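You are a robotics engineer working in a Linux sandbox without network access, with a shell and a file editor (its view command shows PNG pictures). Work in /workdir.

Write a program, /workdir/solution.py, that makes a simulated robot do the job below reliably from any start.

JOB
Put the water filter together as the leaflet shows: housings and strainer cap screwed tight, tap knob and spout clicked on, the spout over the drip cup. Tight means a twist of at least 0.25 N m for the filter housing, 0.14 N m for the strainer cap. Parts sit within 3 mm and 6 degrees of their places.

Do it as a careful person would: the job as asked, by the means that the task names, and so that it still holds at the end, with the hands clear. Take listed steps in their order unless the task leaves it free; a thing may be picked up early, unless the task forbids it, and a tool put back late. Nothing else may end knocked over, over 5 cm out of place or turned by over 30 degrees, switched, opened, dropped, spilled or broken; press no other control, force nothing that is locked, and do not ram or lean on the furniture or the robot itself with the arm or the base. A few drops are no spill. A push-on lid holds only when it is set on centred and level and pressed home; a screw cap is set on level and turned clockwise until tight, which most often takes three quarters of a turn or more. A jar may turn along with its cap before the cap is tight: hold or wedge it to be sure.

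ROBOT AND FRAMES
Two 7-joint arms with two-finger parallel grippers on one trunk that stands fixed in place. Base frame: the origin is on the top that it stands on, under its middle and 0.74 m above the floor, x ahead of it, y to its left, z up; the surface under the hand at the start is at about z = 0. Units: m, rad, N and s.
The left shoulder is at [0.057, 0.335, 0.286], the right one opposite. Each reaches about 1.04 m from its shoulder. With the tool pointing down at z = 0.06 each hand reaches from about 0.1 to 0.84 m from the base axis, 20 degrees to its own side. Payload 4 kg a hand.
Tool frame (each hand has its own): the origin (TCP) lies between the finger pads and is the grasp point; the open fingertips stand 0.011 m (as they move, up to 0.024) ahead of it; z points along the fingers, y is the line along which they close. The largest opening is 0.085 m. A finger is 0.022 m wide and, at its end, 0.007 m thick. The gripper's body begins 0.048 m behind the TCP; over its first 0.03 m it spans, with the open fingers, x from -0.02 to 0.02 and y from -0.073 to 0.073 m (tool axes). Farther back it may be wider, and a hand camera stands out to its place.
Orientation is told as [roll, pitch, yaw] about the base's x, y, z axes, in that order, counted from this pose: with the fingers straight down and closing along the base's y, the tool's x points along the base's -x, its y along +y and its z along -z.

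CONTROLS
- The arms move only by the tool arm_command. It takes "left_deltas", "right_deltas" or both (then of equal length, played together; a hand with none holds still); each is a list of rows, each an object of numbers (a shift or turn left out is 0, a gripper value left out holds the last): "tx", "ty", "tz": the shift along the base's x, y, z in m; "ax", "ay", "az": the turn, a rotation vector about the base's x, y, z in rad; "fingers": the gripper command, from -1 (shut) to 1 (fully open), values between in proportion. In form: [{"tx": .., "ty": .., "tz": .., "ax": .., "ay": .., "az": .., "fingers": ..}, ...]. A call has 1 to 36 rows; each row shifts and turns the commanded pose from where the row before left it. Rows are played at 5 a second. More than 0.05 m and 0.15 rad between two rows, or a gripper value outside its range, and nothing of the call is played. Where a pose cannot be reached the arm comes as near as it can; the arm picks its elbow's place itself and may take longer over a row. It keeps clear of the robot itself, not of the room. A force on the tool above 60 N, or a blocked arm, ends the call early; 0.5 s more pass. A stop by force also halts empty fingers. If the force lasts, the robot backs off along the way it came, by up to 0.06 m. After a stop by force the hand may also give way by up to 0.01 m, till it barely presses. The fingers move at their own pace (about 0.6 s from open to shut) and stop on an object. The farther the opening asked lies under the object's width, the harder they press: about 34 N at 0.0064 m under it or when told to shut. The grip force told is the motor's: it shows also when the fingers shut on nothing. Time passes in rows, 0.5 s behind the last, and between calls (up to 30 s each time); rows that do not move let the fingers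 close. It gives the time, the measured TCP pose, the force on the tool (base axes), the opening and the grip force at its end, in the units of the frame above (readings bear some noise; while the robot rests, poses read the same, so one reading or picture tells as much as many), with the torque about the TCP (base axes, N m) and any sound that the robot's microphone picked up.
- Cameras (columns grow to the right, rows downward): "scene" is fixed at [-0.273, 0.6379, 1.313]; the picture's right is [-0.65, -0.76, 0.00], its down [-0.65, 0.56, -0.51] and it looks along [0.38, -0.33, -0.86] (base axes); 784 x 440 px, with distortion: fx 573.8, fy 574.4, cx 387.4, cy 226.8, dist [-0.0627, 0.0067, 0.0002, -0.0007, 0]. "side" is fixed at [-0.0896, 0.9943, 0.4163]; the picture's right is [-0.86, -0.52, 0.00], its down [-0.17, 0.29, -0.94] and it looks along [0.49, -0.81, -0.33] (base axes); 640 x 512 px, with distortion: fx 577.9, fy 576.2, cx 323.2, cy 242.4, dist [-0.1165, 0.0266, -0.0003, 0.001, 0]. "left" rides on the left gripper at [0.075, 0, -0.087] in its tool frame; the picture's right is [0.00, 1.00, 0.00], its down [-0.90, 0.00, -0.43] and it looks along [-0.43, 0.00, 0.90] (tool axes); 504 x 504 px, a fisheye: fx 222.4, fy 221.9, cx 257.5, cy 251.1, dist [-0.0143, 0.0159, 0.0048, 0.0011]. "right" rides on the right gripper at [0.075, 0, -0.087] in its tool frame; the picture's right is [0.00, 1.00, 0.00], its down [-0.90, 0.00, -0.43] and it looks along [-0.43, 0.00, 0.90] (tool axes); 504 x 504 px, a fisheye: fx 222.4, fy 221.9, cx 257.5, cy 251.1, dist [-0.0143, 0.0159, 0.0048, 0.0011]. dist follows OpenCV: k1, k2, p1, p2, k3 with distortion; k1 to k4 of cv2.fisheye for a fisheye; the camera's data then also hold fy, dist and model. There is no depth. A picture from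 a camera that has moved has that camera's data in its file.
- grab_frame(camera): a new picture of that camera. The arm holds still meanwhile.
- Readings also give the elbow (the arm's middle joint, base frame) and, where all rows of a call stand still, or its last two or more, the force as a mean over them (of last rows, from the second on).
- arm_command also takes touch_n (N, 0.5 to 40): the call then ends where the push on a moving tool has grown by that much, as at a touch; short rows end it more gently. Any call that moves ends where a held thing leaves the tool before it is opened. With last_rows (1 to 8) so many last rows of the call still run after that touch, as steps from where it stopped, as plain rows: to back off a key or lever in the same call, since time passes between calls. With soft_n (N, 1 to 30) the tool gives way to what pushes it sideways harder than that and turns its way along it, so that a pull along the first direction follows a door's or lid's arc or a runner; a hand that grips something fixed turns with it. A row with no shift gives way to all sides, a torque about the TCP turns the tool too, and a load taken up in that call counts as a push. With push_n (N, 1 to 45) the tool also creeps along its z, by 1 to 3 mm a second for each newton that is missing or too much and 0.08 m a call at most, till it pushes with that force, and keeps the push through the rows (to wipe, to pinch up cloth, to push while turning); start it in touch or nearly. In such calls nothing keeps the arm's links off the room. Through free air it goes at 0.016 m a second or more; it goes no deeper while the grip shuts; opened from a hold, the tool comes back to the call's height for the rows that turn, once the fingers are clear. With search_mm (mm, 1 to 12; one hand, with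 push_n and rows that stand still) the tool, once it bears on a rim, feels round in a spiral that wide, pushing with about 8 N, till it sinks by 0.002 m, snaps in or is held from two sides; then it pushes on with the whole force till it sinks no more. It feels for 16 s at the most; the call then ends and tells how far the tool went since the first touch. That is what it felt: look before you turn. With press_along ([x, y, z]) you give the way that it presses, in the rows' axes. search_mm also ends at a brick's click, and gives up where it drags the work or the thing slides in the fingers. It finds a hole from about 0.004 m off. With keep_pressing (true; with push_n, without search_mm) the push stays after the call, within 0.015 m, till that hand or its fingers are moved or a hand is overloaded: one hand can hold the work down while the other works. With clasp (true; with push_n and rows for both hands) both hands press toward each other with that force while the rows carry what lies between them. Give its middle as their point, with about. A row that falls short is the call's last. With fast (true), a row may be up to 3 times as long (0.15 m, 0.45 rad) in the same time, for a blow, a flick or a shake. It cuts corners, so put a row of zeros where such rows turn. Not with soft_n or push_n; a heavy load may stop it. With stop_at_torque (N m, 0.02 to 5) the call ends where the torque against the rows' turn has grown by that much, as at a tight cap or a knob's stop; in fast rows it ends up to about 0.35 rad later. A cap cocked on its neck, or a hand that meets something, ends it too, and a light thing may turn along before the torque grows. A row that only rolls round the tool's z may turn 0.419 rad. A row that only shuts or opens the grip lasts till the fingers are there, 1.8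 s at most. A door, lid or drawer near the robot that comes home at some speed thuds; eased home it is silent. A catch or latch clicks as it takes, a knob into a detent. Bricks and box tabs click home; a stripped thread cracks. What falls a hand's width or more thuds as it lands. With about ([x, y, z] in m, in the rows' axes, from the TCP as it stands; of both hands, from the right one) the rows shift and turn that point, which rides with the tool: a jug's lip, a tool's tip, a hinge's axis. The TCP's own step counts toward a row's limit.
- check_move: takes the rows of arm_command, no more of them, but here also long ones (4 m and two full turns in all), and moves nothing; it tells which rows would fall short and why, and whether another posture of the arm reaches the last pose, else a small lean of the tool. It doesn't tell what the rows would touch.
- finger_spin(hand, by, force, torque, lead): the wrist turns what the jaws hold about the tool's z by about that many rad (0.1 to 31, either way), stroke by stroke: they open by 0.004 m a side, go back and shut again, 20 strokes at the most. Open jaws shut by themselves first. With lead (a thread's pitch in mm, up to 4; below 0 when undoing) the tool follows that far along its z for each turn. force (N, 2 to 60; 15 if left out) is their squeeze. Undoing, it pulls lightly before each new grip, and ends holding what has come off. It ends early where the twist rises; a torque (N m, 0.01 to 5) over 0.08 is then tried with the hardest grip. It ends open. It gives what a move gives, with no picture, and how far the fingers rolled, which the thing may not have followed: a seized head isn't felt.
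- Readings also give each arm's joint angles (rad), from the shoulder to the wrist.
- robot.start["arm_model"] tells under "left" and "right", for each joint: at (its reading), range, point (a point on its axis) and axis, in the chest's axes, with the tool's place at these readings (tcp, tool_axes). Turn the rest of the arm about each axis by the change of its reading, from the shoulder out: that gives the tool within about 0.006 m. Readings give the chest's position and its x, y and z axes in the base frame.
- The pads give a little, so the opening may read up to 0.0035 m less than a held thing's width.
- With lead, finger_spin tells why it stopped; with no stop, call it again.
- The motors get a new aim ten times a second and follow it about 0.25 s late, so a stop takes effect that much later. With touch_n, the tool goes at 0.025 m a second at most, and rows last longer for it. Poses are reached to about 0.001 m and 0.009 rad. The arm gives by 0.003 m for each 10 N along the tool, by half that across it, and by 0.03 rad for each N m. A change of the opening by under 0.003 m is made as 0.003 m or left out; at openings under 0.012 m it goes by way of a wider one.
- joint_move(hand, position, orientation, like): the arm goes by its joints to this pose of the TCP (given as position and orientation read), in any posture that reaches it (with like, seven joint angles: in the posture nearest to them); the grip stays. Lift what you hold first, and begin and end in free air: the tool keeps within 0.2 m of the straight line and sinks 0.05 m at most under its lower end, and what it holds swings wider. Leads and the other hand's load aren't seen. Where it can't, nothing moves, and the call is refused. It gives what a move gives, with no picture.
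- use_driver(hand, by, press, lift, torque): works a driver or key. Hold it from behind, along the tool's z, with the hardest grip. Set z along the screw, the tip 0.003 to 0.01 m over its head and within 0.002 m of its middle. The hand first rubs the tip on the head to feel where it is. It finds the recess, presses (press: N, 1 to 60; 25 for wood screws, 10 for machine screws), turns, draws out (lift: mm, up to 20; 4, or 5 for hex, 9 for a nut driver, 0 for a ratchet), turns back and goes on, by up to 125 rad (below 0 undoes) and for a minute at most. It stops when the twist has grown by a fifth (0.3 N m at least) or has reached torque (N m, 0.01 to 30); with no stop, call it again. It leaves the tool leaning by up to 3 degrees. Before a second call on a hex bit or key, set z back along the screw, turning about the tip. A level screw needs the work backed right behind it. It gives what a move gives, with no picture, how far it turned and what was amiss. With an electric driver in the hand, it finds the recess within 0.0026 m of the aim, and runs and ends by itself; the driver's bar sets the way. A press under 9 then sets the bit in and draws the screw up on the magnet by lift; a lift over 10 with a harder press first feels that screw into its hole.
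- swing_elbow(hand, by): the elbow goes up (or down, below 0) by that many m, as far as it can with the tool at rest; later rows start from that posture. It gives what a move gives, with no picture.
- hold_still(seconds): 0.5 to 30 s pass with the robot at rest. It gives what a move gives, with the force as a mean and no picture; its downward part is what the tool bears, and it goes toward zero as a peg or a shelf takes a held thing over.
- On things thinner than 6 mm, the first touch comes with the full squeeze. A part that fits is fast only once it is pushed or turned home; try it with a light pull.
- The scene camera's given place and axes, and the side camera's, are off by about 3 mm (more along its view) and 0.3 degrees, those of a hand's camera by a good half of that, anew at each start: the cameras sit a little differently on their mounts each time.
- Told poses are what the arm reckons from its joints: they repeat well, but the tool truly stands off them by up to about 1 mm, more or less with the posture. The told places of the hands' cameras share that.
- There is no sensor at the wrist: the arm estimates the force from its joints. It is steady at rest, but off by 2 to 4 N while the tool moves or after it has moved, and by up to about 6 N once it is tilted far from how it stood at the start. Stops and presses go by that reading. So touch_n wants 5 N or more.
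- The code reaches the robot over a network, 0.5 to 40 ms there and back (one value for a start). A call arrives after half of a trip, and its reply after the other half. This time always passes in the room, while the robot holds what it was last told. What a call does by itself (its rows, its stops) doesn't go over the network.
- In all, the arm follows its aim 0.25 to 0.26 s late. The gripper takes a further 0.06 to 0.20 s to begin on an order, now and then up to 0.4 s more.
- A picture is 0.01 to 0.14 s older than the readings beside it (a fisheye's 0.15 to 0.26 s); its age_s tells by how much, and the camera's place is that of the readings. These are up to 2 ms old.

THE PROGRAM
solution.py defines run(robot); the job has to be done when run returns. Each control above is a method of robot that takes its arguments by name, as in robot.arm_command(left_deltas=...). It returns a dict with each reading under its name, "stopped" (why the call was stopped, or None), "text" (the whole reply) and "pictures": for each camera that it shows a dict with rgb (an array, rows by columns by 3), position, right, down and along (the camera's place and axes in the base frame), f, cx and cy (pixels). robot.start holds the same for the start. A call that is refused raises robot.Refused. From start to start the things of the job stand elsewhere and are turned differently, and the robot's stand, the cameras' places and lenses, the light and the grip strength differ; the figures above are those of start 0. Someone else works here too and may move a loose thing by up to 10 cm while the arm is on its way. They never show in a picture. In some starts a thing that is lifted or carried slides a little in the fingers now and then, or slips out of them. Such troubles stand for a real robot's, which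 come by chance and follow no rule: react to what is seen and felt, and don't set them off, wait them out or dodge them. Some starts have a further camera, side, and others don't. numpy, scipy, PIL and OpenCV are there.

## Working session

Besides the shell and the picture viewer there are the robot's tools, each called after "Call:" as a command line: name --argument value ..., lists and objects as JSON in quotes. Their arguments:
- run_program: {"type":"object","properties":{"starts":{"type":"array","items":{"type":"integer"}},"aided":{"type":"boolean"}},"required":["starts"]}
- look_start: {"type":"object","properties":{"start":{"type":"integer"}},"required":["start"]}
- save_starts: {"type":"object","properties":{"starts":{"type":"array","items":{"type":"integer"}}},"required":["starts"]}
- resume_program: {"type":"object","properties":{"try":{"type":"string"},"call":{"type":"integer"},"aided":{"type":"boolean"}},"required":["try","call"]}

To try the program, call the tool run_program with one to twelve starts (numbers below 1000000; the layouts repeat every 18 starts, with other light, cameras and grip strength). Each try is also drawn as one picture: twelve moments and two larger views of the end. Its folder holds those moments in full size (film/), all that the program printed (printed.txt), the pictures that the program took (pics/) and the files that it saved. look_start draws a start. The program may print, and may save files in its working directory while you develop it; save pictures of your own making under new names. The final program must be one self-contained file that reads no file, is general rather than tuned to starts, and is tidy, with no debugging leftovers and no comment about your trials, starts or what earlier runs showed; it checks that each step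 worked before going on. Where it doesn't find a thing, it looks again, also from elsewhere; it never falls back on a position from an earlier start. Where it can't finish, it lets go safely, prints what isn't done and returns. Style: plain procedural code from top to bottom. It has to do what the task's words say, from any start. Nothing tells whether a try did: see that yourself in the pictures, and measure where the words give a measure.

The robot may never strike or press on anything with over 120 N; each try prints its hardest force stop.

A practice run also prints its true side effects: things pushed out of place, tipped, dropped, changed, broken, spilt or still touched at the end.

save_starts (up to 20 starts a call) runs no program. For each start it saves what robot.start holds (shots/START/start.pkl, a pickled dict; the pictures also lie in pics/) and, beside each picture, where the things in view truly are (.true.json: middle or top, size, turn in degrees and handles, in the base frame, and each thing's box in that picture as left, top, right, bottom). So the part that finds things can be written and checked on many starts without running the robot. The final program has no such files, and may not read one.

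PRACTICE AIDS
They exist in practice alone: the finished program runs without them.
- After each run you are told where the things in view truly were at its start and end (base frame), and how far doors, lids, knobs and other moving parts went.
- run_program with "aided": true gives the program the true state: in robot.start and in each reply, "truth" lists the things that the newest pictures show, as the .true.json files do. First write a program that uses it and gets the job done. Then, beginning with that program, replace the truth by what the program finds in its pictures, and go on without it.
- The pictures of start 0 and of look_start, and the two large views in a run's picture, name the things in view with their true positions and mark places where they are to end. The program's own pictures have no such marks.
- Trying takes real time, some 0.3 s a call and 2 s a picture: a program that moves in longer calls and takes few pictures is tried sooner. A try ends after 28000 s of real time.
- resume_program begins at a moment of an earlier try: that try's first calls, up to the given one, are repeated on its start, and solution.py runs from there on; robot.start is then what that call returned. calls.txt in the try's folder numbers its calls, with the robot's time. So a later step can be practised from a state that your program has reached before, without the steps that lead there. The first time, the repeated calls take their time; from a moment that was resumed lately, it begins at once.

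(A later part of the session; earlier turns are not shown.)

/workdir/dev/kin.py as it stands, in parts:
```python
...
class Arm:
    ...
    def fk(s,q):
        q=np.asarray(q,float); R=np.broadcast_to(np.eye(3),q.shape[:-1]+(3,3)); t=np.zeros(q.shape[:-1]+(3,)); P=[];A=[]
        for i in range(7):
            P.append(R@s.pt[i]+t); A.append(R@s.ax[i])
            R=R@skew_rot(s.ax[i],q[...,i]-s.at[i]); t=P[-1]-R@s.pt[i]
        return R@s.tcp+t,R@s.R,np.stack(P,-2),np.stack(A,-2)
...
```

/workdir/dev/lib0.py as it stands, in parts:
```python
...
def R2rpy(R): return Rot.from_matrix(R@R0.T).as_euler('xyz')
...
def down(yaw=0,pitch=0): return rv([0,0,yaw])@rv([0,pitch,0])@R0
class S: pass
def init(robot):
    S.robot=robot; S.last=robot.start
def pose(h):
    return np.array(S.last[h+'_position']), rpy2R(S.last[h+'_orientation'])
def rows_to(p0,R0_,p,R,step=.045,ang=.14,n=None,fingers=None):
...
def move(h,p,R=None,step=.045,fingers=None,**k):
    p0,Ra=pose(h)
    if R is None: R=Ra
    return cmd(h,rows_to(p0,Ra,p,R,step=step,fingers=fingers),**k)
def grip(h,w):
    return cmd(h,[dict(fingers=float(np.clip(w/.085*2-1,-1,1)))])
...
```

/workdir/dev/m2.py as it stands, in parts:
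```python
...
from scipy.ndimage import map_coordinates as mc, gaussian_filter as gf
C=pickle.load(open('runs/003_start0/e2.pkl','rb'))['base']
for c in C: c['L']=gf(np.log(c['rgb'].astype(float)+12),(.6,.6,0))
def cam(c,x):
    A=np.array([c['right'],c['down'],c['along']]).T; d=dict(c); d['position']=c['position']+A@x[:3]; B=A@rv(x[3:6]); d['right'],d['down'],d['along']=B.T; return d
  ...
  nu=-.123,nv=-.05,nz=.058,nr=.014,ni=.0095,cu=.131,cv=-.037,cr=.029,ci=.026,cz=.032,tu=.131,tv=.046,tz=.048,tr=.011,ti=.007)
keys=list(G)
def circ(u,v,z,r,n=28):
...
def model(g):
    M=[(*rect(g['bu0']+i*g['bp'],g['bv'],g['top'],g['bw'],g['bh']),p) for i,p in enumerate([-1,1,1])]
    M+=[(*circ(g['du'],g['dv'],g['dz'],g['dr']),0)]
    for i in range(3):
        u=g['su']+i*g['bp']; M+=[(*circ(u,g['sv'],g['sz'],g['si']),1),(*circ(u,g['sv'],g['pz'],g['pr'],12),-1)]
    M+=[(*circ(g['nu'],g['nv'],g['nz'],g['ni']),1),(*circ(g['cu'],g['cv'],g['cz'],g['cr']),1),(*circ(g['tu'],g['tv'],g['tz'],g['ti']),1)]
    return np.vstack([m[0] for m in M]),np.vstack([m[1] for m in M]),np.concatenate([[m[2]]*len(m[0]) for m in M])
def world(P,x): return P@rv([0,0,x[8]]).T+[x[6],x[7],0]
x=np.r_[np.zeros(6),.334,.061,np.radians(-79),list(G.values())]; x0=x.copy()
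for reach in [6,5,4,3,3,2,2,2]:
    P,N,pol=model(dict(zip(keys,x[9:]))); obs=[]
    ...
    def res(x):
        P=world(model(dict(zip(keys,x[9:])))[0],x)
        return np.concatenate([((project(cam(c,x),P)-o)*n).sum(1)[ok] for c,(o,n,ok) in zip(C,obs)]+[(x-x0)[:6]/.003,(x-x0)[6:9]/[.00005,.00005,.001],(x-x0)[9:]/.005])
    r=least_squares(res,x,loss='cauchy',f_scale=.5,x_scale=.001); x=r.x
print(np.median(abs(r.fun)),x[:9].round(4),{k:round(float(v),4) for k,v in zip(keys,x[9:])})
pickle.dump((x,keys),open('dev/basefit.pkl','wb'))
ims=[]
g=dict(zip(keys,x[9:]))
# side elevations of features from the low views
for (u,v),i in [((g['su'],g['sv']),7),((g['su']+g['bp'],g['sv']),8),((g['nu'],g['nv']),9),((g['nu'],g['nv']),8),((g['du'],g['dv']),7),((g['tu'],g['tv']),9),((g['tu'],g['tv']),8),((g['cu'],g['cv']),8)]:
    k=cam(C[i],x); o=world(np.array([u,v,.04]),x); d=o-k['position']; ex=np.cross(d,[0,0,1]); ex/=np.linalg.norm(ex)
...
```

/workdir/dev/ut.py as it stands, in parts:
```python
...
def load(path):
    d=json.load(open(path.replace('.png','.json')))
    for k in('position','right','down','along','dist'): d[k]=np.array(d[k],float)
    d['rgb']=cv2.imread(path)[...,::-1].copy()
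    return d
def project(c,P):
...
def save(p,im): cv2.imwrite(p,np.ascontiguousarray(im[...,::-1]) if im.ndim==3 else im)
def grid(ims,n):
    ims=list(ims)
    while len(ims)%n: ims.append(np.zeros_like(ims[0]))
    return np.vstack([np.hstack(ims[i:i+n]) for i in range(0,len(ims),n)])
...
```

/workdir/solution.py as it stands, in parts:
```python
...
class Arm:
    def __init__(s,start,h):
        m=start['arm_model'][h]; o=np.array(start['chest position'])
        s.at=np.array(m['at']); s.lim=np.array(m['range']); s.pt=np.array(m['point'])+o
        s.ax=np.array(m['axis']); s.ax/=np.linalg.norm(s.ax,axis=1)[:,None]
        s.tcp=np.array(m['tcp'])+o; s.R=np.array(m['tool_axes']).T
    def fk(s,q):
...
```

View /workdir/dev/a.png

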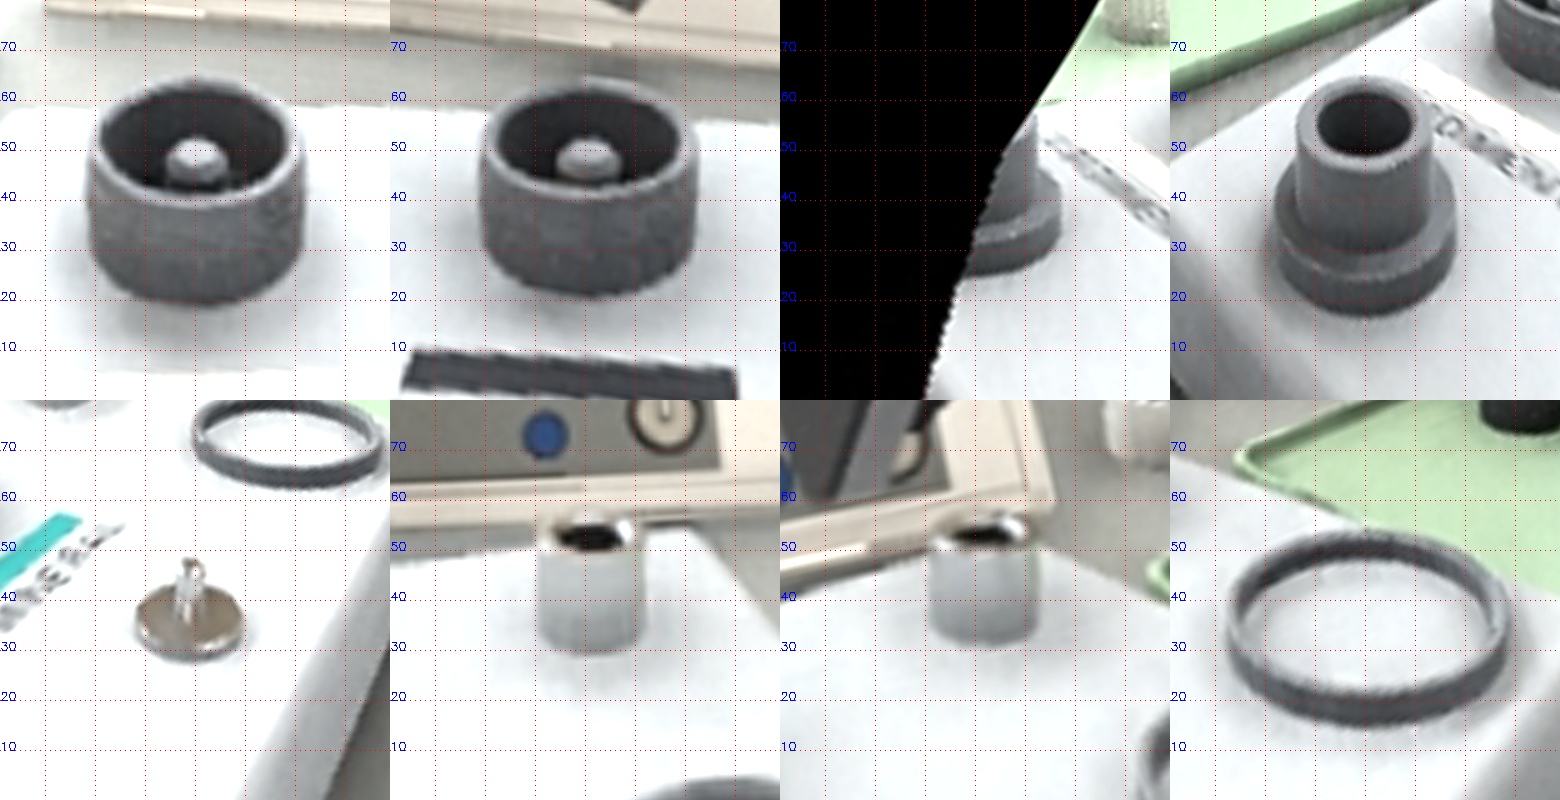

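```bash
cd /workdir; python3 - <<'E'
s=open('dev/m2.py').read()
s=s.replace("keys=list(G)","G.update(top=.031,bu0=-.123,bp=.081,bv=-.006,bw=.0262,bh=.004,du=.039,dv=-.051,dr=.011,dz=.034,su=-.123,sv=.034,sz=.051,si=.0184,pr=.0055,pz=.044,nv=-.051,nz=.058,cu=.13,cv=-.038,cz=.036,tu=.129,tv=.043,tz=.052)\nkeys=list(G)")
s=s.replace("(x-x0)[:6]/.003","(x-x0)[:6]/[.001,.001,.0003,.001,.001,.001]").replace("[6,5,4,3,3,2,2,2]","[5,5,4,4,3,3,3,2,2,2,2]")
s=s.replace("r=least_squares(res,x,loss='cauchy',f_scale=.5,x_scale=.001)","n_=len(x); r=least_squares(lambda x:(lambda e:np.r_[np.sign(e[:-n_])*np.sqrt(.25*np.log1p(e[:-n_]**2/.25)),e[-n_:]])(res(x)),x,x_scale=.001)")
s=s.replace("print(np.median","print([round(float(np.median(abs(((project(cam(c,x),world(model(dict(zip(keys,x[9:])))[0],x))-o)*n).sum(1)[ok]))),2) for c,(o,n,ok) in zip(C,obs)]);print(np.median")
open('dev/m2.py','w').write(s)
E
python3 dev/m2.py
```

```text
[1.14, 0.4, 0.4, 0.68, 0.5, 0.37, 0.86, 0.9, 0.39, 0.31]
0.42114798077334814 [ 4.0000e-04  1.0000e-04 -2.2000e-03 -2.0000e-03  1.1000e-03 -1.1000e-03
  3.3400e-01  6.1000e-02 -1.3815e+00] {'top': 0.0355, 'bu0': -0.121, 'bp': 0.0799, 'bv': -0.006, 'bw': 0.026, 'bh': 0.0042, 'du': 0.0388, 'dv': -0.0506, 'dr': 0.0111, 'dz': 0.0354, 'su': -0.1214, 'sv': 0.0335, 'sz': 0.0524, 'sr': 0.0225, 'si': 0.0183, 'pr': 0.0044, 'pz': 0.0489, 'nu': -0.1214, 'nv': -0.0491, 'nz': 0.0562, 'nr': 0.014, 'ni': 0.0094, 'cu': 0.1282, 'cv': -0.0386, 'cr': 0.028, 'ci': 0.026, 'cz': 0.0354, 'tu': 0.1275, 'tv': 0.0406, 'tz': 0.0516, 'tr': 0.011, 'ti': 0.0064}
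```

```bash
cd /workdir; python3 - <<'E'
import sys,pickle; sys.path.insert(0,'dev')
import numpy as np
np.set_printoptions(precision=4,suppress=True)
exec(open('dev/lib0.py').read()); exec(open('dev/kin.py').read())
for i in (0,7):
  s=pickle.load(open(f'shots/{i}/start.pkl','rb'))
  for h in('left','right'):
    p,R,P,A=Arm(s,h).fk(np.zeros(7)); print(h,p,R.round(2).tolist()); print(np.c_[P,A.round(2)]) if i==0 else 0
E
```

```text
left [0.06   0.3286 1.3304] [[-1.0, -0.0, -0.0], [0.0, -1.0, -0.0], [-0.0, -0.0, 1.0]]
[[ 0.0601  0.33    0.1574  0.      0.     -1.    ]
 [ 0.0602  0.3354  0.2857  0.      1.      0.    ]
 [ 0.0601  0.3418  0.4961 -0.      0.      1.    ]
 [ 0.0601  0.3353  0.7065 -0.      1.      0.    ]
 [ 0.0601  0.329   0.9149 -0.     -0.      1.    ]
 [ 0.0601  0.3288  1.0208 -0.      1.      0.    ]
 [ 0.0601  0.3286  1.1884 -0.     -0.      1.    ]]
right [ 0.0601 -0.3287  1.3303] [[-1.0, 0.0, 0.0], [-0.0, -1.0, -0.0], [0.0, -0.0, 1.0]]
[[ 0.0601 -0.33    0.1574  0.      0.      1.    ]
 [ 0.0601 -0.3354  0.2857 -0.      1.      0.    ]
 [ 0.0601 -0.3418  0.4961  0.     -0.     -1.    ]
 [ 0.0601 -0.3354  0.7065 -0.      1.     -0.    ]
 [ 0.0601 -0.329   0.9149 -0.     -0.     -1.    ]
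 [ 0.0601 -0.3288  1.0208 -0.      1.      0.    ]
 [ 0.0601 -0.3287  1.1883 -0.      0.     -1.    ]]
left [0.0597 0.3287 1.3306] [[-1.0, 0.0, 0.0], [-0.0, -1.0, -0.0], [0.0, -0.0, 1.0]]
right [ 0.0598 -0.3285  1.3306] [[-1.0, -0.0, -0.0], [0.0, -1.0, 0.0], [-0.0, 0.0, 1.0]]
```

```bash
cd /workdir; cat > dev/lib1.py <<'E'
def spin(axis, angle):
    K = np.cross(np.eye(3), axis)
    angle = np.asarray(angle, float)[..., None, None]
    return np.eye(3) + np.sin(angle) * K + (1 - np.cos(angle)) * (K @ K)
EX,EY,EZ=np.eye(3)
ARM={}
def forward(hand, q):
    m = ARM[hand]; q=np.asarray(q,float)
    R, t = np.eye(3), np.zeros(3); joints=[]
    for i in range(7):
        point = R @ m['point'][i] + t
        R = R @ spin(m['axis'][i], q[..., i] - m['at'][i])
        t = point - R @ m['point'][i]
        joints.append(np.broadcast_to(point,t.shape))
    return R @ m['tcp'] + t, R @ m['axes'], np.stack(joints, -2)
def load_arms(start):
    for h in('left','right'):
        m=start['arm_model'][h]; o=np.array(start['chest position']); ax=np.array(m['axis'])
        ARM[h]=dict(at=np.array(m['at']),range=np.array(m['range']),point=np.array(m['point'])+o,axis=ax/np.linalg.norm(ax,axis=1)[:,None],tcp=np.array(m['tcp'])+o,axes=Rot.from_matrix(np.array(m['tool_axes']).T).as_matrix())
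        s=1 if h=='left' else -1
        ARM[h]['sign']=np.array([-s,1,s,1,s,1,s]); ARM[h]['shoulder']=np.array([.06,.33*s,.2857])
def inverse(hand,p,R,twist=0.,flip=1):
    m=ARM[hand]; L1,L2,L3=.4208,.3143,.3095
    aim=np.array(p,float)
    for _ in range(3):
        D=aim-L3*R[...,2]-m['shoulder']
        q4=np.arccos(np.clip(((D*D).sum(-1)-L1*L1-L2*L2)/(2*L1*L2),-1,1))
        a,b,c=L2*np.sin(q4)*np.cos(twist),L2*np.sin(q4)*np.sin(twist),L1+L2*np.cos(q4)
        X=np.sqrt(np.maximum(D[...,0]**2+D[...,1]**2-b*b,1e-6))
        q1=np.arctan2(D[...,1],D[...,0])-np.arctan2(b,X); q2=np.arctan2(X,D[...,2])-np.arctan2(a,c); q3=twist+0*q1
        W=np.swapaxes(spin(EZ,q1)@spin(EY,q2)@spin(EZ,q3)@spin(EY,q4),-1,-2)@R@np.diag([-1.,-1,1])
        q5=np.arctan2(flip*W[...,1,2],flip*W[...,0,2]); q6=flip*np.arccos(np.clip(W[...,2,2],-1,1)); q7=np.arctan2(flip*W[...,2,1],-flip*W[...,2,0])
        q=np.stack([q1,q2,q3,q4,q5,q6,q7],-1)*m['sign']
        miss=p-forward(hand,q)[0]; aim=aim+miss
    return q,np.minimum((q-m['range'][:,0]).min(-1),(m['range'][:,1]-q).min(-1))-(np.linalg.norm(miss,axis=-1)>.003)
def jm(h,p,R):
    p=np.array(p,float); q,ok=inverse(h,p,R)
    if ok<0: print('IK?',h,p,q.round(2))
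    r=S.robot.joint_move(hand=h,position=p.tolist(),orientation=R2rpy(R).tolist(),like=q.tolist()); S.last=r
    if r['stopped']: print('JSTOP',r['stopped'])
    return r
def settle(t=.5):
    S.last=S.robot.hold_still(seconds=t); return S.last
OUT={}
def shot(c,name):
    settle(); r=S.robot.grab_frame(camera=c); OUT.setdefault(name,[]).append((r['pictures'][c],{k:v for k,v in S.last.items() if k!='pictures'},r.get('truth')))
    return r.get('truth')
def show(tag,r,h):
    extra={k:v for k,v in r.items() if not k.startswith(('left_','right_','chest')) and k not in('text','truth','pictures','time','stopped') and 'joints allow' not in k}
    print(tag,'p',r[h+'_position'],'o',r[h+'_orientation'],'F',r[h+'_ft_force'],'Tz',r[h+'_torque'][2],'w',r[h+'_gripper_width'],r[h+'_gripper_force'],extra or '',r['stopped'] or '')
def tr(truth,name):
    if isinstance(truth,dict): truth=truth.get('things',truth)
    return [(t['centre'],t['yaw'],t['tilt'],t['size']) for t in truth if name in t['name']]
E
cat > dev/mk.sh <<'E'
#!/bin/bash
cat /workdir/dev/lib0.py /workdir/dev/lib1.py "$1" > /workdir/solution.py
E
cat > dev/e4.py <<'E'
def run(robot):
    init(robot); load_arms(robot.start)
    h='right'
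    jm('left',[.3,.5,.4],down(-2))
    for p,y,pi in [([.36,-.05,.10],0,0),([.38,-.17,.10],0,0),([.33,-.22,.13],-1,0),([.33,-.07,.11],-1.5,0),([.32,-.04,.1],-3,0),([.32,-.21,.12],-3,0),([.34,-.1,.11],-4.5,0),([.34,-.14,.2],0,0),([.34,-.14,.2],-1.5,0),([.34,-.14,.2],-3,0),
                   ([.36,-.04,.12],-.3,-.4),([.34,-.14,.12],-3.14,-.5),([.34,-.22,.13],-1.57,-.5)]:
        jm(h,p,down(y,pi)); t=shot(h,'base')
    print(str(t)[:200])
    jm(h,[.31,-.1,.1],down(-1.57)); grip(h,0)
    for x,y,z in[(.295,-.1,.062),(.376,-.098+.02,.085),(.46,-.1,.03)]:
        move(h,[x,y,.1]); move(h,[x,y,z]); r=move(h,[x,y,z-.02],step=.002,touch_n=5); show('touch',r,h); show(' hold',settle(),h); move(h,[x,y,.1])
    pickle.dump(OUT,open('e4.pkl','wb'))
E
dev/mk.sh dev/e4.py
```

```text
(no output)
```

Call:
run_program --starts '[12]' --aided true

```text
start 12: the program ran to its end; ended at 102 s after 57 calls; force stops 0; side effects: none; picture: runs/005_start12/film.png
truly, at the start (base frame, m): water filter base middle [0.342, -0.14, 0.029], turned -90.0 degrees; sealing ring middle [0.25, 0.26, 0.015], turned -90.0 degrees; sediment cartridge middle [0.321, 0.172, 0.052], turned -88.0 degrees; sealing ring middle [0.25, 0.172, 0.015], turned -90.0 degrees; carbon cartridge middle [0.457, -0.299, 0.048], turned -178.0 degrees; sealing ring middle [0.214, -0.469, 0.015], turned -80.0 degrees; mineral cartridge middle [0.426, 0.112, 0.052], turned -31.0 degrees; mesh strainer middle [0.087, 0.104, 0.016], turned 129.0 degrees; drip cup middle [0.404, -0.435, 0.016], turned 22.0 degrees; filter housing middle [0.562, 0.169, 0.027], turned 74.0 degrees; filter housing middle [0.166, -0.057, 0.027], turned 143.0 degrees; filter housing middle [0.173, -0.298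, 0.027], turned 81.0 degrees; strainer cap middle [0.115, 0.045, 0.015], turned -132.0 degrees; spout middle [0.385, -0.555, 0.071], turned -80.0 degrees; tap knob middle [0.353, -0.514, 0.015], turned 115.0 degrees; water filter leaflet middle [0.592, -0.14, 0.133], turned -90.0 degrees
truly, at the end (base frame, m): water filter base middle [0.342, -0.14, 0.029], turned -90.0 degrees; sealing ring middle [0.25, 0.26, 0.015], turned -90.0 degrees; sediment cartridge middle [0.321, 0.172, 0.052], turned -88.0 degrees; sealing ring middle [0.25, 0.172, 0.015], turned -90.0 degrees; carbon cartridge middle [0.457, -0.299, 0.048], turned -178.0 degrees; sealing ring middle [0.214, -0.469, 0.015], turned -80.0 degrees; mineral cartridge middle [0.426, 0.112, 0.052], turned -31.0 degrees; mesh strainer middle [0.087, 0.104, 0.016], turned 129.0 degrees; drip cup middle [0.404, -0.435, 0.016], turned 22.0 degrees; filter housing middle [0.562, 0.169, 0.027], turned 74.0 degrees; filter housing middle [0.166, -0.057, 0.027], turned 143.0 degrees; filter housing middle [0.173, -0.298, 0.027], turned 81.0 degrees; strainer cap middle [0.115, 0.045, 0.015], turned -132.0 degrees; spout middle [0.385, -0.555, 0.071], turned -80.0 degrees; tap knob middle [0.353, -0.514, 0.015], turned 115.0 degrees; water filter leaflet middle [0.592, -0.14, 0.133], turned -90.0 degrees
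[{'name': 'water filter base', 'centre': [0.342, -0.14, 0.029], 'size': [0.335, 0.155, 0.058], 'yaw': -90.0, 'tilt': 0, 'foot_top_z': [0.0, 0.058]}, {'name': 'sealing ring', 'centre': [0.25, 0.26, 0.0
STOP stopped in row 4 (right hand): the force on the tool changed by as much as was asked; the commanded pose now lies on the row's line, as far along as the tool got
touch p [0.2952, -0.1003, 0.0598] o [0.0, 0.002, -1.572] F [1.0, -0.6, -0.1] Tz 0.13 w 0.0 25.6 {'stopped in row 4 (right hand)': "the force on the tool changed by as much as was asked; the commanded pose now lies on the row's line, as far along as the tool got"} stopped in row 4 (right hand): the force on the tool changed by as much as was asked; the commanded pose now lies on the row's line, as far along as the tool got
 hold p [0.2952, -0.1004, 0.0599] o [0.0, 0.002, -1.572] F [0.9, -0.7, -0.4] Tz 0.14 w 0.0 26.1  
STOP stopped in row 6 (right hand): the force on the tool changed by as much as was asked; the commanded pose now lies on the row's line, as far along as the tool got
touch p [0.3755, -0.0775, 0.0778] o [0.0, 0.002, -1.572] F [1.2, -2.1, 2.0] Tz -0.05 w 0.0 25.8 {'stopped in row 6 (right hand)': "the force on the tool changed by as much as was asked; the commanded pose now lies on the row's line, as far along as the tool got"} stopped in row 6 (right hand): the force on the tool changed by as much as was asked; the commanded pose now lies on the row's line, as far along as the tool got
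 hold p [0.3756, -0.0775, 0.0778] o [0.0, 0.002, -1.572] F [1.3, -1.8, 1.5] Tz -0.04 w 0.0 26.1  
STOP stopped in row 6 (right hand): the force on the tool changed by as much as was asked; the commanded pose now lies on the row's line, as far along as the tool got
touch p [0.4602, -0.0995, 0.024] o [0.001, 0.002, -1.573] F [0.8, -0.8, -0.1] Tz -0.03 w 0.0 29.4 {'stopped in row 6 (right hand)': "the force on the tool changed by as much as was asked; the commanded pose now lies on the row's line, as far along as the tool got"} stopped in row 6 (right hand): the force on the tool changed by as much as was asked; the commanded pose now lies on the row's line, as far along as the tool got
 hold p [0.4602, -0.0995, 0.024] o [0.001, 0.002, -1.573] F [1.0, -0.8, -0.5] Tz -0.03 w 0.0 28.9
```

```bash
cd /workdir; python3 - <<'E'
s=open('dev/m2.py').read()
s=s.replace("pickle.load(open('runs/003_start0/e2.pkl','rb'))['base']","[a[0] for a in pickle.load(open('runs/005_start12/e4.pkl','rb'))['base']]")
s=s.replace("keys=list(G)","G.update(top=.0362,bu0=-.1215,bp=.08,bv=-.006,du=.039,dv=-.051,dz=.038,su=-.1215,sv=.0335,sz=.054,pz=.05,nu=-.1215,nv=-.05,cu=.1285,cz=.04,tu=.1285,tv=.0415,tz=.054)\nkeys=list(G)")
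s=s.replace(".334,.061,np.radians(-79)",".342,-.14,np.radians(-90)").replace("[.001,.001,.0003,.001,.001,.001]","[.001,.001,.001,.001,.001,.001]").replace("[.00005,.00005,.001],(x-x0)[9:]/.005","[.00001,.00001,.0001],(x-x0)[9:]/np.r_[.00001,[.005]*(len(x)-10)]")
s=s.replace("[5,5,4,4,3,3,3,2,2,2,2]","[5,4,4,3,3,2,2,2]")
s=s[:s.index('ims=[]\ng=')]+'''
ims=[]
P=world(model(dict(zip(keys,x[9:])))[0],x)
for i in (0,11):
    k=cam(C[i],x); im=cv2.resize(k['rgb'][20:290],None,fx=3,fy=3,interpolation=cv2.INTER_CUBIC)
    for u,v in (project(k,P)-[0,20]+.5)*3-.5: cv2.circle(im,(int(u*16),int(v*16)),16,(255,0,0),-1,16,4)
    ims.append(im[100:660])
save('dev/a.png',np.vstack(ims))
'''
open('dev/m2.py','w').write(s)
E
python3 dev/m2.py
```

```text
[0.21, 0.2, 0.19, 0.2, 0.21, 0.3, 0.4, 0.2, 0.3, 0.2, 0.21, 0.31, 0.3]
0.2026133337907798 [ 6.0000e-04 -1.3000e-03  2.3000e-03 -1.0000e-03  5.0000e-04 -2.4000e-03
  3.4200e-01 -1.4000e-01 -1.5708e+00] {'top': 0.0362, 'bu0': -0.1199, 'bp': 0.08, 'bv': -0.0055, 'bw': 0.026, 'bh': 0.004, 'du': 0.0398, 'dv': -0.0505, 'dr': 0.0111, 'dz': 0.0383, 'su': -0.12, 'sv': 0.0337, 'sz': 0.0529, 'sr': 0.0225, 'si': 0.0182, 'pr': 0.0059, 'pz': 0.0478, 'nu': -0.1199, 'nv': -0.0503, 'nz': 0.0574, 'nr': 0.014, 'ni': 0.0094, 'cu': 0.1303, 'cv': -0.0385, 'cr': 0.0284, 'ci': 0.026, 'cz': 0.0361, 'tu': 0.1299, 'tv': 0.0415, 'tz': 0.0521, 'tr': 0.011, 'ti': 0.0066}
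```

View /workdir/dev/a.png

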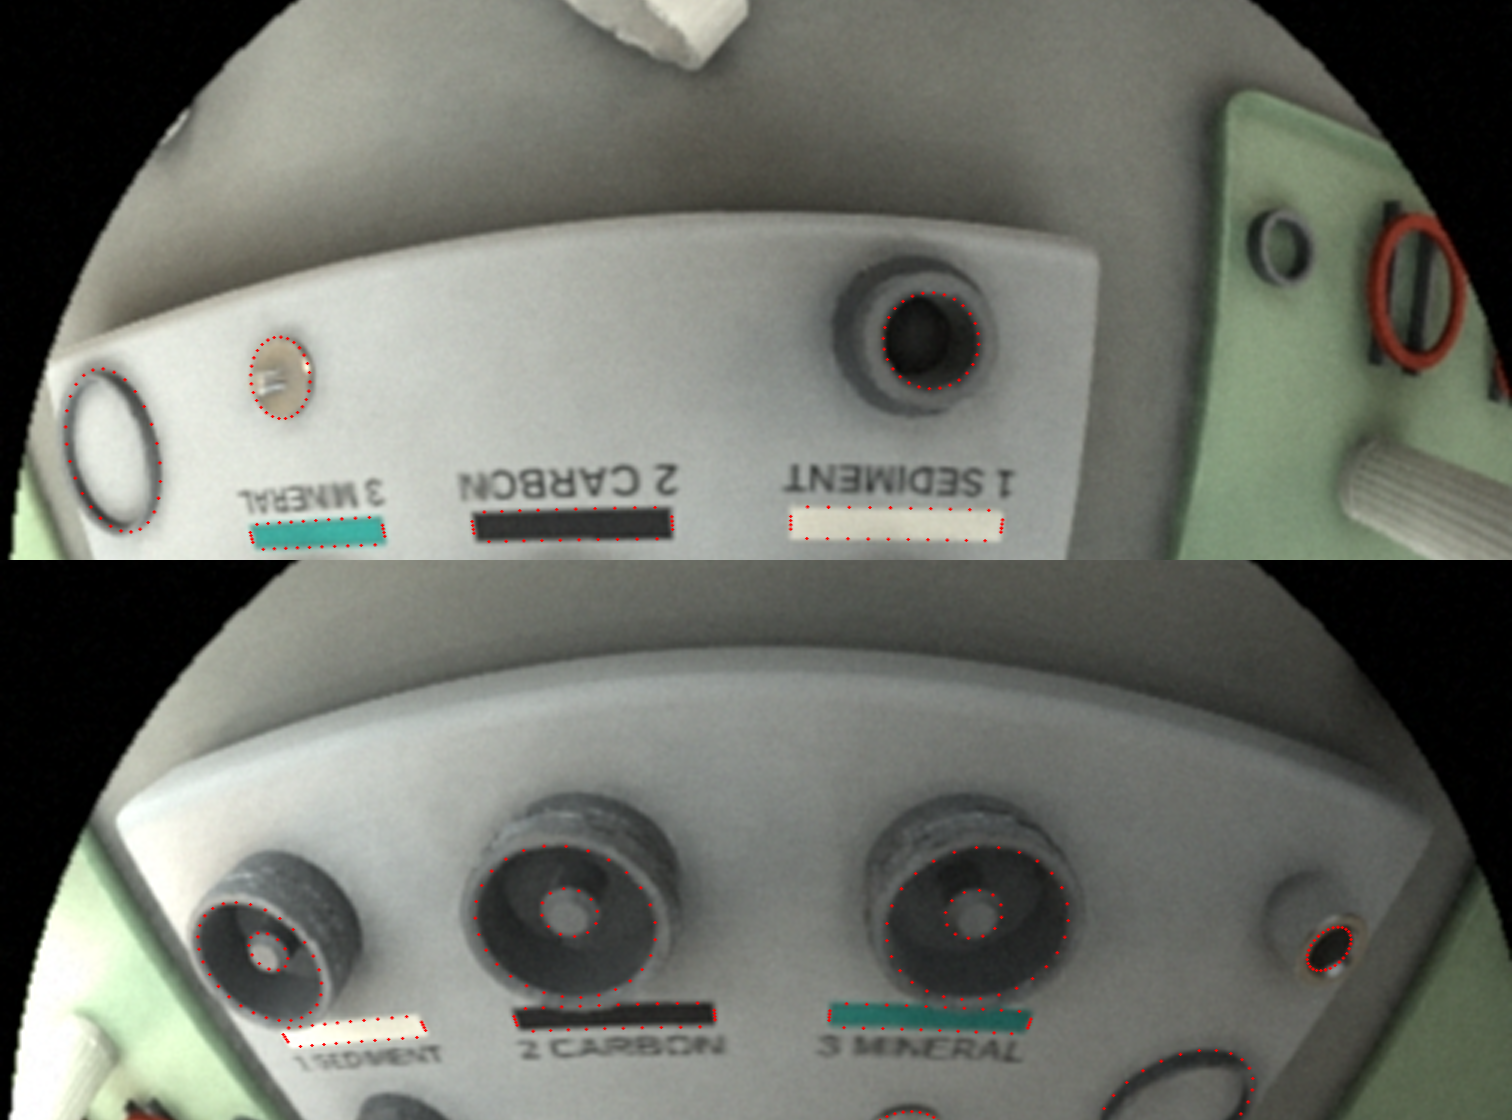

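```bash
cd /workdir
cat >> dev/lib1.py <<'E'
def tip(w): return .024-.057*(.995-np.sqrt(1-(w/.114-.1)**2))
def fing(w): return float(np.clip(w/.0853*2-1,-1,1))
def grip(h,w): return cmd(h,[dict(fingers=fing(w))])
def cmd(h,rows,**k):
    for i in range(0,len(rows),36):
        r=S.robot.arm_command(**{h+'_deltas':rows[i:i+36]},**k); S.last=r
        if r['stopped']: break
    return r
def show(tag,r,h):
    extra={k:v for k,v in r.items() if not k.startswith(('left_','right_','chest','stopped')) and k not in('text','truth','pictures','time') and 'joints allow' not in k}
    print(tag,'p',r[h+'_position'],'o',r[h+'_orientation'],'F',r[h+'_ft_force'],'Tz',r[h+'_torque'][2],'w',r[h+'_gripper_width'],r[h+'_gripper_force'],extra or '',(r['stopped'] or '')[:110])
def B12(u,v): return np.array([.342+v,-.14-u,0])
def up(z): return np.array([0,0,z])
E
cat > dev/e5.py <<'E'
def run(robot):
    init(robot); load_arms(robot.start)
    h='right'
    jm('left',[.3,.5,.4],down(-2))
    for k,(c,w,err) in enumerate([([.25,.172,0],.052,0),([.25,.26,0],.0535,.0015)]):
        c=np.array(c); R=down(0)
        jm(h,c+up(.2),R); grip(h,.066); move(h,c+up(.06)); shot(h,'ring'); move(h,c+up(.010+tip(.055)))
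        show('grip',grip(h,w),h); show('',settle(),h)
        move(h,c+up(.16)); print(tr(shot(h,'ring'),'ring'))
        s=B12(-.12+.08*k,.0335)+[err,0,0]; R=down(-1.57)
        jm(h,s+up(.16),R); move(h,s+up(.058+tip(.055))); print(tr(shot(h,'ring'),'ring'))
        show('down',move(h,s+up(.036+tip(.055)),step=.003,touch_n=5),h); print(tr(shot(h,'ring'),'ring'))
        grip(h,.066); move(h,s+up(.1)); print(tr(shot(h,'ring'),'ring'))
        move(h,s+up(.2))
    for k,(c,err) in enumerate([([.321,.172,.004],0),([.457,-.299,0],.002)]):
        c=np.array(c); R=down(-1.57*k)
        jm(h,c+up(.22),R); grip(h,.05); move(h,c+up(.095-.005))
        show('grip',grip(h,.025),h)
        move(h,c+up(.24)); shot(h,'ring')
        s=B12(-.12+.08*k,.0335)+[err,0,0]; R=down(-1.57)
        jm(h,s+up(.24),R); move(h,s+up(.058+.09))
        show('down',move(h,s+up(.030+.09),step=.003,touch_n=6),h)
        r=cmd(h,[{}]*3,push_n=12,search_mm=4); show('search',r,h)
        grip(h,.05); move(h,s+up(.2)); print(tr(shot(h,'ring'),'cartridge'))
    pickle.dump(OUT,open('e.pkl','wb'))
E
dev/mk.sh dev/e5.py; cat > dev/v.py <<'E'
import sys,pickle; sys.path.insert(0,'dev')
from ut import *
d=sorted(glob.glob('runs/*'))[-1]; o=pickle.load(open(d+'/e.pkl','rb'))
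ims=[cv2.resize(a[0]['rgb'][150:410,127:387] if a[0]['model']=='fisheye' else a[0]['rgb'],(390,390),interpolation=cv2.INTER_CUBIC) for k in o for a in o[k]]
if len(sys.argv)>1: ims=[ims[int(i)] for i in sys.argv[1:]]
save('dev/a.png',grid(ims,4))
E
```

```text
(no output)
```

Call:
run_program --starts '[12]' --aided true

```text
start 12: the program ran to its end; ended at 133 s after 77 calls; force stops 0; side effects: none; picture: runs/006_start12/film.png
truly, at the start (base frame, m): water filter base middle [0.342, -0.14, 0.029], turned -90.0 degrees; sealing ring middle [0.25, 0.26, 0.015], turned -90.0 degrees; sediment cartridge middle [0.321, 0.172, 0.052], turned -88.0 degrees; sealing ring middle [0.25, 0.172, 0.015], turned -90.0 degrees; carbon cartridge middle [0.457, -0.299, 0.048], turned -178.0 degrees; sealing ring middle [0.214, -0.469, 0.015], turned -80.0 degrees; mineral cartridge middle [0.426, 0.112, 0.052], turned -31.0 degrees; mesh strainer middle [0.087, 0.104, 0.016], turned 129.0 degrees; drip cup middle [0.404, -0.435, 0.016], turned 22.0 degrees; filter housing middle [0.562, 0.169, 0.027], turned 74.0 degrees; filter housing middle [0.166, -0.057, 0.027], turned 143.0 degrees; filter housing middle [0.173, -0.298, 0.027], turned 81.0 degrees; strainer cap middle [0.115, 0.045, 0.015], turned -132.0 degrees; spout middle [0.385, -0.555, 0.071], turned -80.0 degrees; tap knob middle [0.353, -0.514, 0.015], turned 115.0 degrees; water filter leaflet middle [0.592, -0.14, 0.133], turned -90.0 degrees
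truly, at the end (base frame, m): water filter base middle [0.342, -0.14, 0.029], turned -90.0 degrees; sealing ring middle [0.247, 0.265, 0.015], turned -90.0 degrees; sediment cartridge middle [0.376, -0.019, 0.084], turned -171.0 degrees; sealing ring middle [0.248, 0.172, 0.015], turned -90.0 degrees; carbon cartridge middle [0.376, -0.099, 0.084], turned -175.0 degrees; sealing ring middle [0.214, -0.469, 0.015], turned -80.0 degrees; mineral cartridge middle [0.426, 0.112, 0.052], turned -31.0 degrees; mesh strainer middle [0.087, 0.104, 0.016], turned 129.0 degrees; drip cup middle [0.404, -0.435, 0.016], turned 22.0 degrees; filter housing middle [0.562, 0.169, 0.027], turned 74.0 degrees; filter housing middle [0.166, -0.057, 0.027], turned 143.0 degrees; filter housing middle [0.173, -0.298, 0.027], turned 81.0 degrees; strainer cap middle [0.115, 0.045, 0.015], turned -132.0 degrees; spout middle [0.385, -0.555, 0.071], turned -80.0 degrees; tap knob middle [0.353, -0.514, 0.015], turned 115.0 degrees; water filter leaflet middle [0.592, -0.14, 0.133], turned -90.0 degrees
, 0.26, 0.015], -90.0, 0, [0.055, 0.055, 0.005]), ([0.248, 0.172, 0.015], -90.0, 0, [0.055, 0.055, 0.005]), ([0.214, -0.469, 0.015], -80.0, 0, [0.055, 0.055, 0.005])]
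grip p [0.2505, 0.2592, 0.0299] o [0.002, -0.004, -0.002] F [1.8, -2.0, 0.4] Tz -0.03 w 0.0536 0.2  
 p [0.2505, 0.2593, 0.03] o [0.002, -0.004, -0.002] F [1.7, -1.9, 0.9] Tz -0.03 w 0.0536 0.1  
[([0.247, 0.265, 0.015], -90.0, 0, [0.055, 0.055, 0.005]), ([0.248, 0.172, 0.015], -90.0, 0, [0.055, 0.055, 0.005]), ([0.214, -0.469, 0.015], -80.0, 0, [0.055, 0.055, 0.005])]
[([0.247, 0.265, 0.015], -90.0, 0, [0.055, 0.055, 0.005]), ([0.248, 0.172, 0.015], -90.0, 0, [0.055, 0.055, 0.005]), ([0.214, -0.469, 0.015], -80.0, 0, [0.055, 0.055, 0.005])]
down p [0.3768, -0.1002, 0.0564] o [0.0, 0.004, -1.571] F [-0.6, -1.2, 3.5] Tz 0.05 w 0.0533 0.1  
[([0.247, 0.265, 0.015], -90.0, 0, [0.055, 0.055, 0.005]), ([0.248, 0.172, 0.015], -90.0, 0, [0.055, 0.055, 0.005]), ([0.214, -0.469, 0.015], -80.0, 0, [0.055, 0.055, 0.005])]
[([0.247, 0.265, 0.015], -90.0, 0, [0.055, 0.055, 0.005]), ([0.248, 0.172, 0.015], -90.0, 0, [0.055, 0.055, 0.005]), ([0.214, -0.469, 0.015], -80.0, 0, [0.055, 0.055, 0.005])]
grip p [0.3208, 0.1726, 0.0937] o [-0.004, -0.004, -0.002] F [0.6, -0.4, -0.1] Tz 0.0 w 0.0335 35.0  
down p [0.3755, -0.0201, 0.1257] o [-0.002, 0.0, -1.573] F [1.1, 0.0, -0.7] Tz 0.05 w 0.0335 35.8  stopped in row 10 (right hand): the force on the tool changed by as much as was asked; the commanded pose now 
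search p [0.3755, -0.0197, 0.1245] o [0.004, 0.005, -1.578] F [1.6, -2.2, 7.6] Tz -0.06 w 0.0328 33.5 {'the right tool went since the first touch': [0.0, -0.0001, -0.0011]} 
[([0.376, -0.019, 0.084], -171.0, 0, [0.034, 0.034, 0.095]), ([0.457, -0.299, 0.048], -178.0, 0, [0.034, 0.034, 0.095]), ([0.426, 0.112, 0.052], -31.0, 0, [0.034, 0.034, 0.095])]
grip p [0.4568, -0.299, 0.09] o [-0.003, -0.002, -1.568] F [1.3, -1.4, 0.7] Tz -0.1 w 0.0335 35.2  
down p [0.3772, -0.0998, 0.1262] o [0.0, -0.002, -1.567] F [-0.3, -1.8, 1.0] Tz 0.17 w 0.0335 35.2  stopped in row 10 (right hand): the force on the tool changed by as much as was asked; the commanded pose now 
search p [0.3762, -0.0984, 0.1251] o [-0.001, 0.007, -1.595] F [-0.5, -1.5, 5.9] Tz -0.19 w 0.0331 34.3 {'the right tool went since the first touch': [-0.0009, 0.0014, -0.0011]} 
[([0.376, -0.019, 0.084], -171.0, 0, [0.034, 0.034, 0.095]), ([0.376, -0.099, 0.084], -175.0, 0, [0.034, 0.034, 0.095]), ([0.426, 0.112, 0.052], -31.0, 0, [0.034, 0.034, 0.095])]
```

```bash
cd /workdir; python3 dev/v.py 0 1 2 3 4 6 8 9 10 11 12 13
```

```text
(no output)
```

View /workdir/dev/a.png

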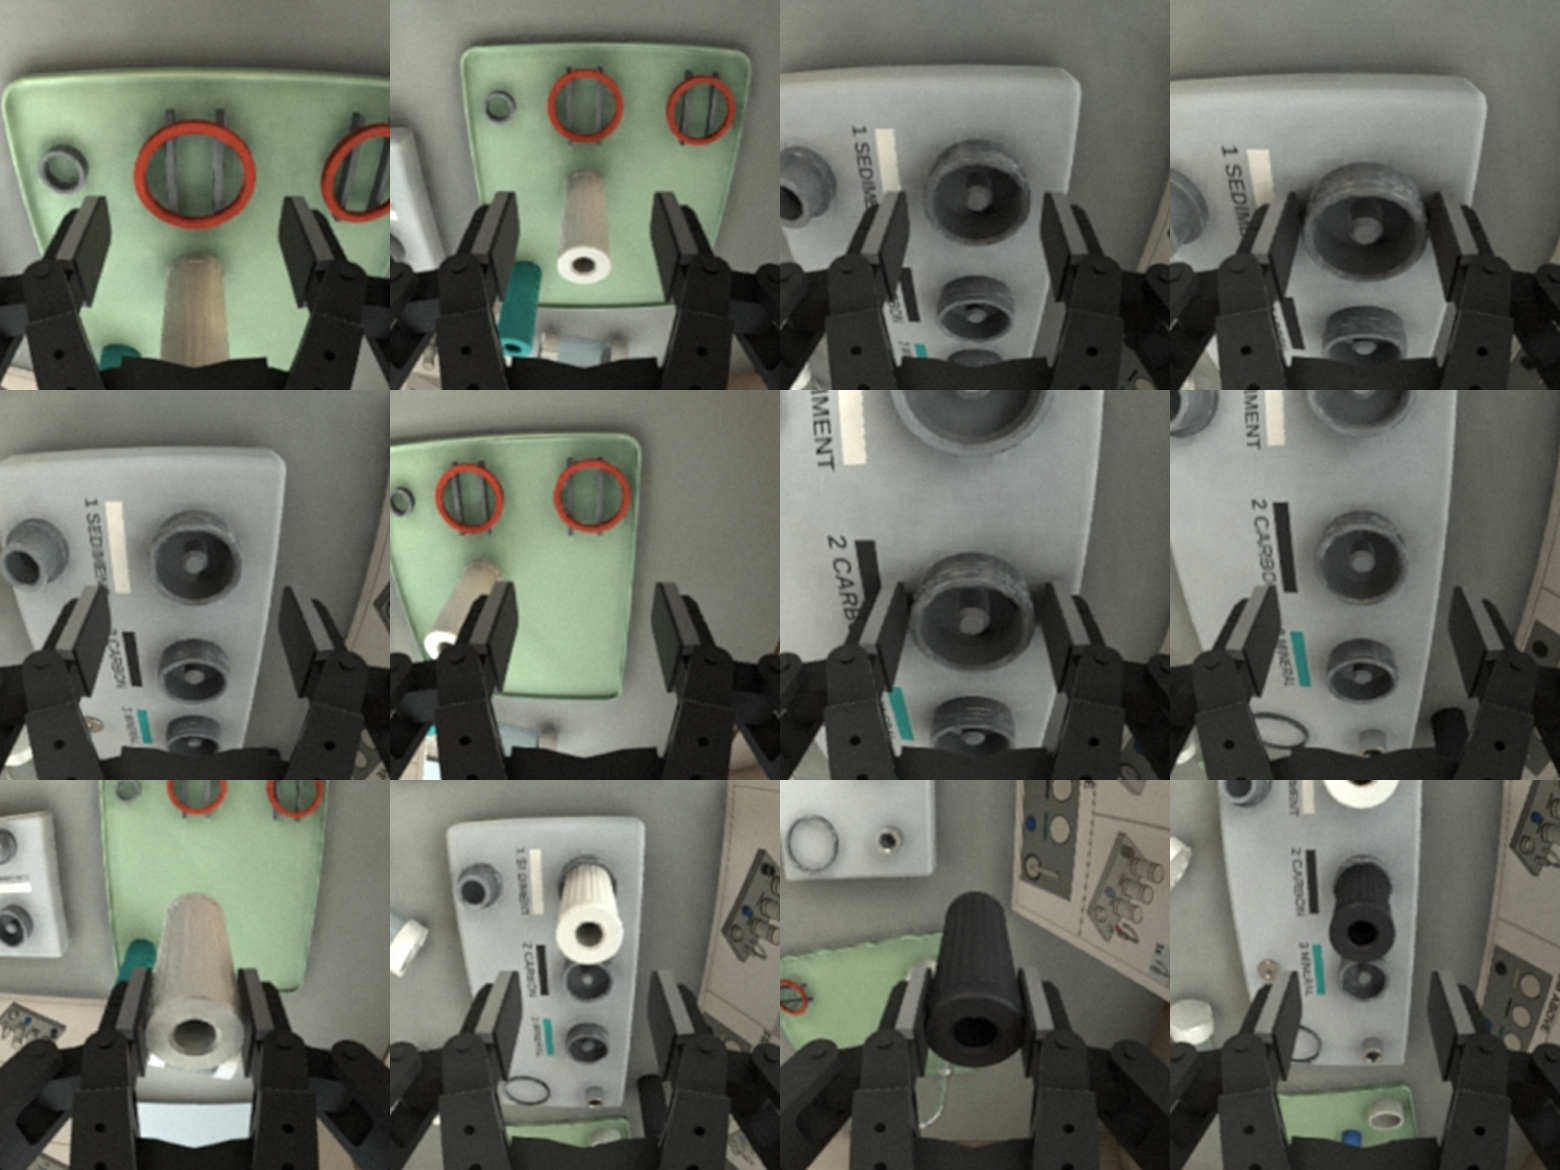

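```bash
cd /workdir; head -3 runs/006_start12/printed.txt | cut -c1-200; cat > dev/e6.py <<'E'
def run(robot):
    init(robot); load_arms(robot.start)
    h='right'
    jm('left',[.3,.5,.4],down(-2))
    c=np.array([.25,.172,0]); R=down(0)
    jm(h,c+up(.2),R); grip(h,.066); move(h,c+up(.06));  move(h,c+up(.008+tip(.055)))
    for w in(.054,.050,.046):
        grip(h,w); shot(h,'ring'); show('grip',S.last,h)
    move(h,c+up(.16)); print(tr(shot(h,'ring'),'ring')[:2])
    s=B12(-.12,.0335); R=down(-1.57)
    jm(h,s+up(.16),R); move(h,s+up(.058+tip(.055))); shot(h,'ring')
    show('down',move(h,s+up(.036+tip(.055)),step=.003,touch_n=5),h); print(tr(shot(h,'ring'),'ring'))
    grip(h,.066); move(h,s+up(.1)); print(tr(shot(h,'ring'),'ring'))
    move(h,s+up(.2))
    c=np.array([.25,.26-.025,0]); R=down(0)
    jm(h,c+up(.2),R); grip(h,.016); move(h,c+up(.06));  move(h,c+up(.010+.024)); shot(h,'ring')
    show('grip',grip(h,0),h); shot(h,'ring')
    move(h,c+up(.16)); print(tr(shot(h,'ring'),'ring')[:2])
    s=B12(-.04,.0335)+[-.025,0,0]; R=down(-1.57)
    jm(h,s+up(.16),R); move(h,s+up(.058+.024)); shot(h,'ring')
    pickle.dump(OUT,open('e.pkl','wb'))
E
dev/mk.sh dev/e6.py
```

```text
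grip p [0.2499, 0.1716, 0.03] o [0.002, 0.0, 0.0] F [1.7, -0.8, 0.1] Tz 0.01 w 0.0526 0.1  
 p [0.2499, 0.1716, 0.03] o [0.002, 0.0, 0.0] F [1.9, -0.9, 0.2] Tz 0.01 w 0.0526 1.0  
[([0.25, 0.26, 0.015], -90.0, 0, [0.055, 0.055, 0.005]), ([0.248, 0.172, 0.015], -90.0, 0, [0.055, 0.055, 0.005]), ([0.214, -0.469, 0.015], -80.0, 0, [0.055, 0.055, 0.005])]
```

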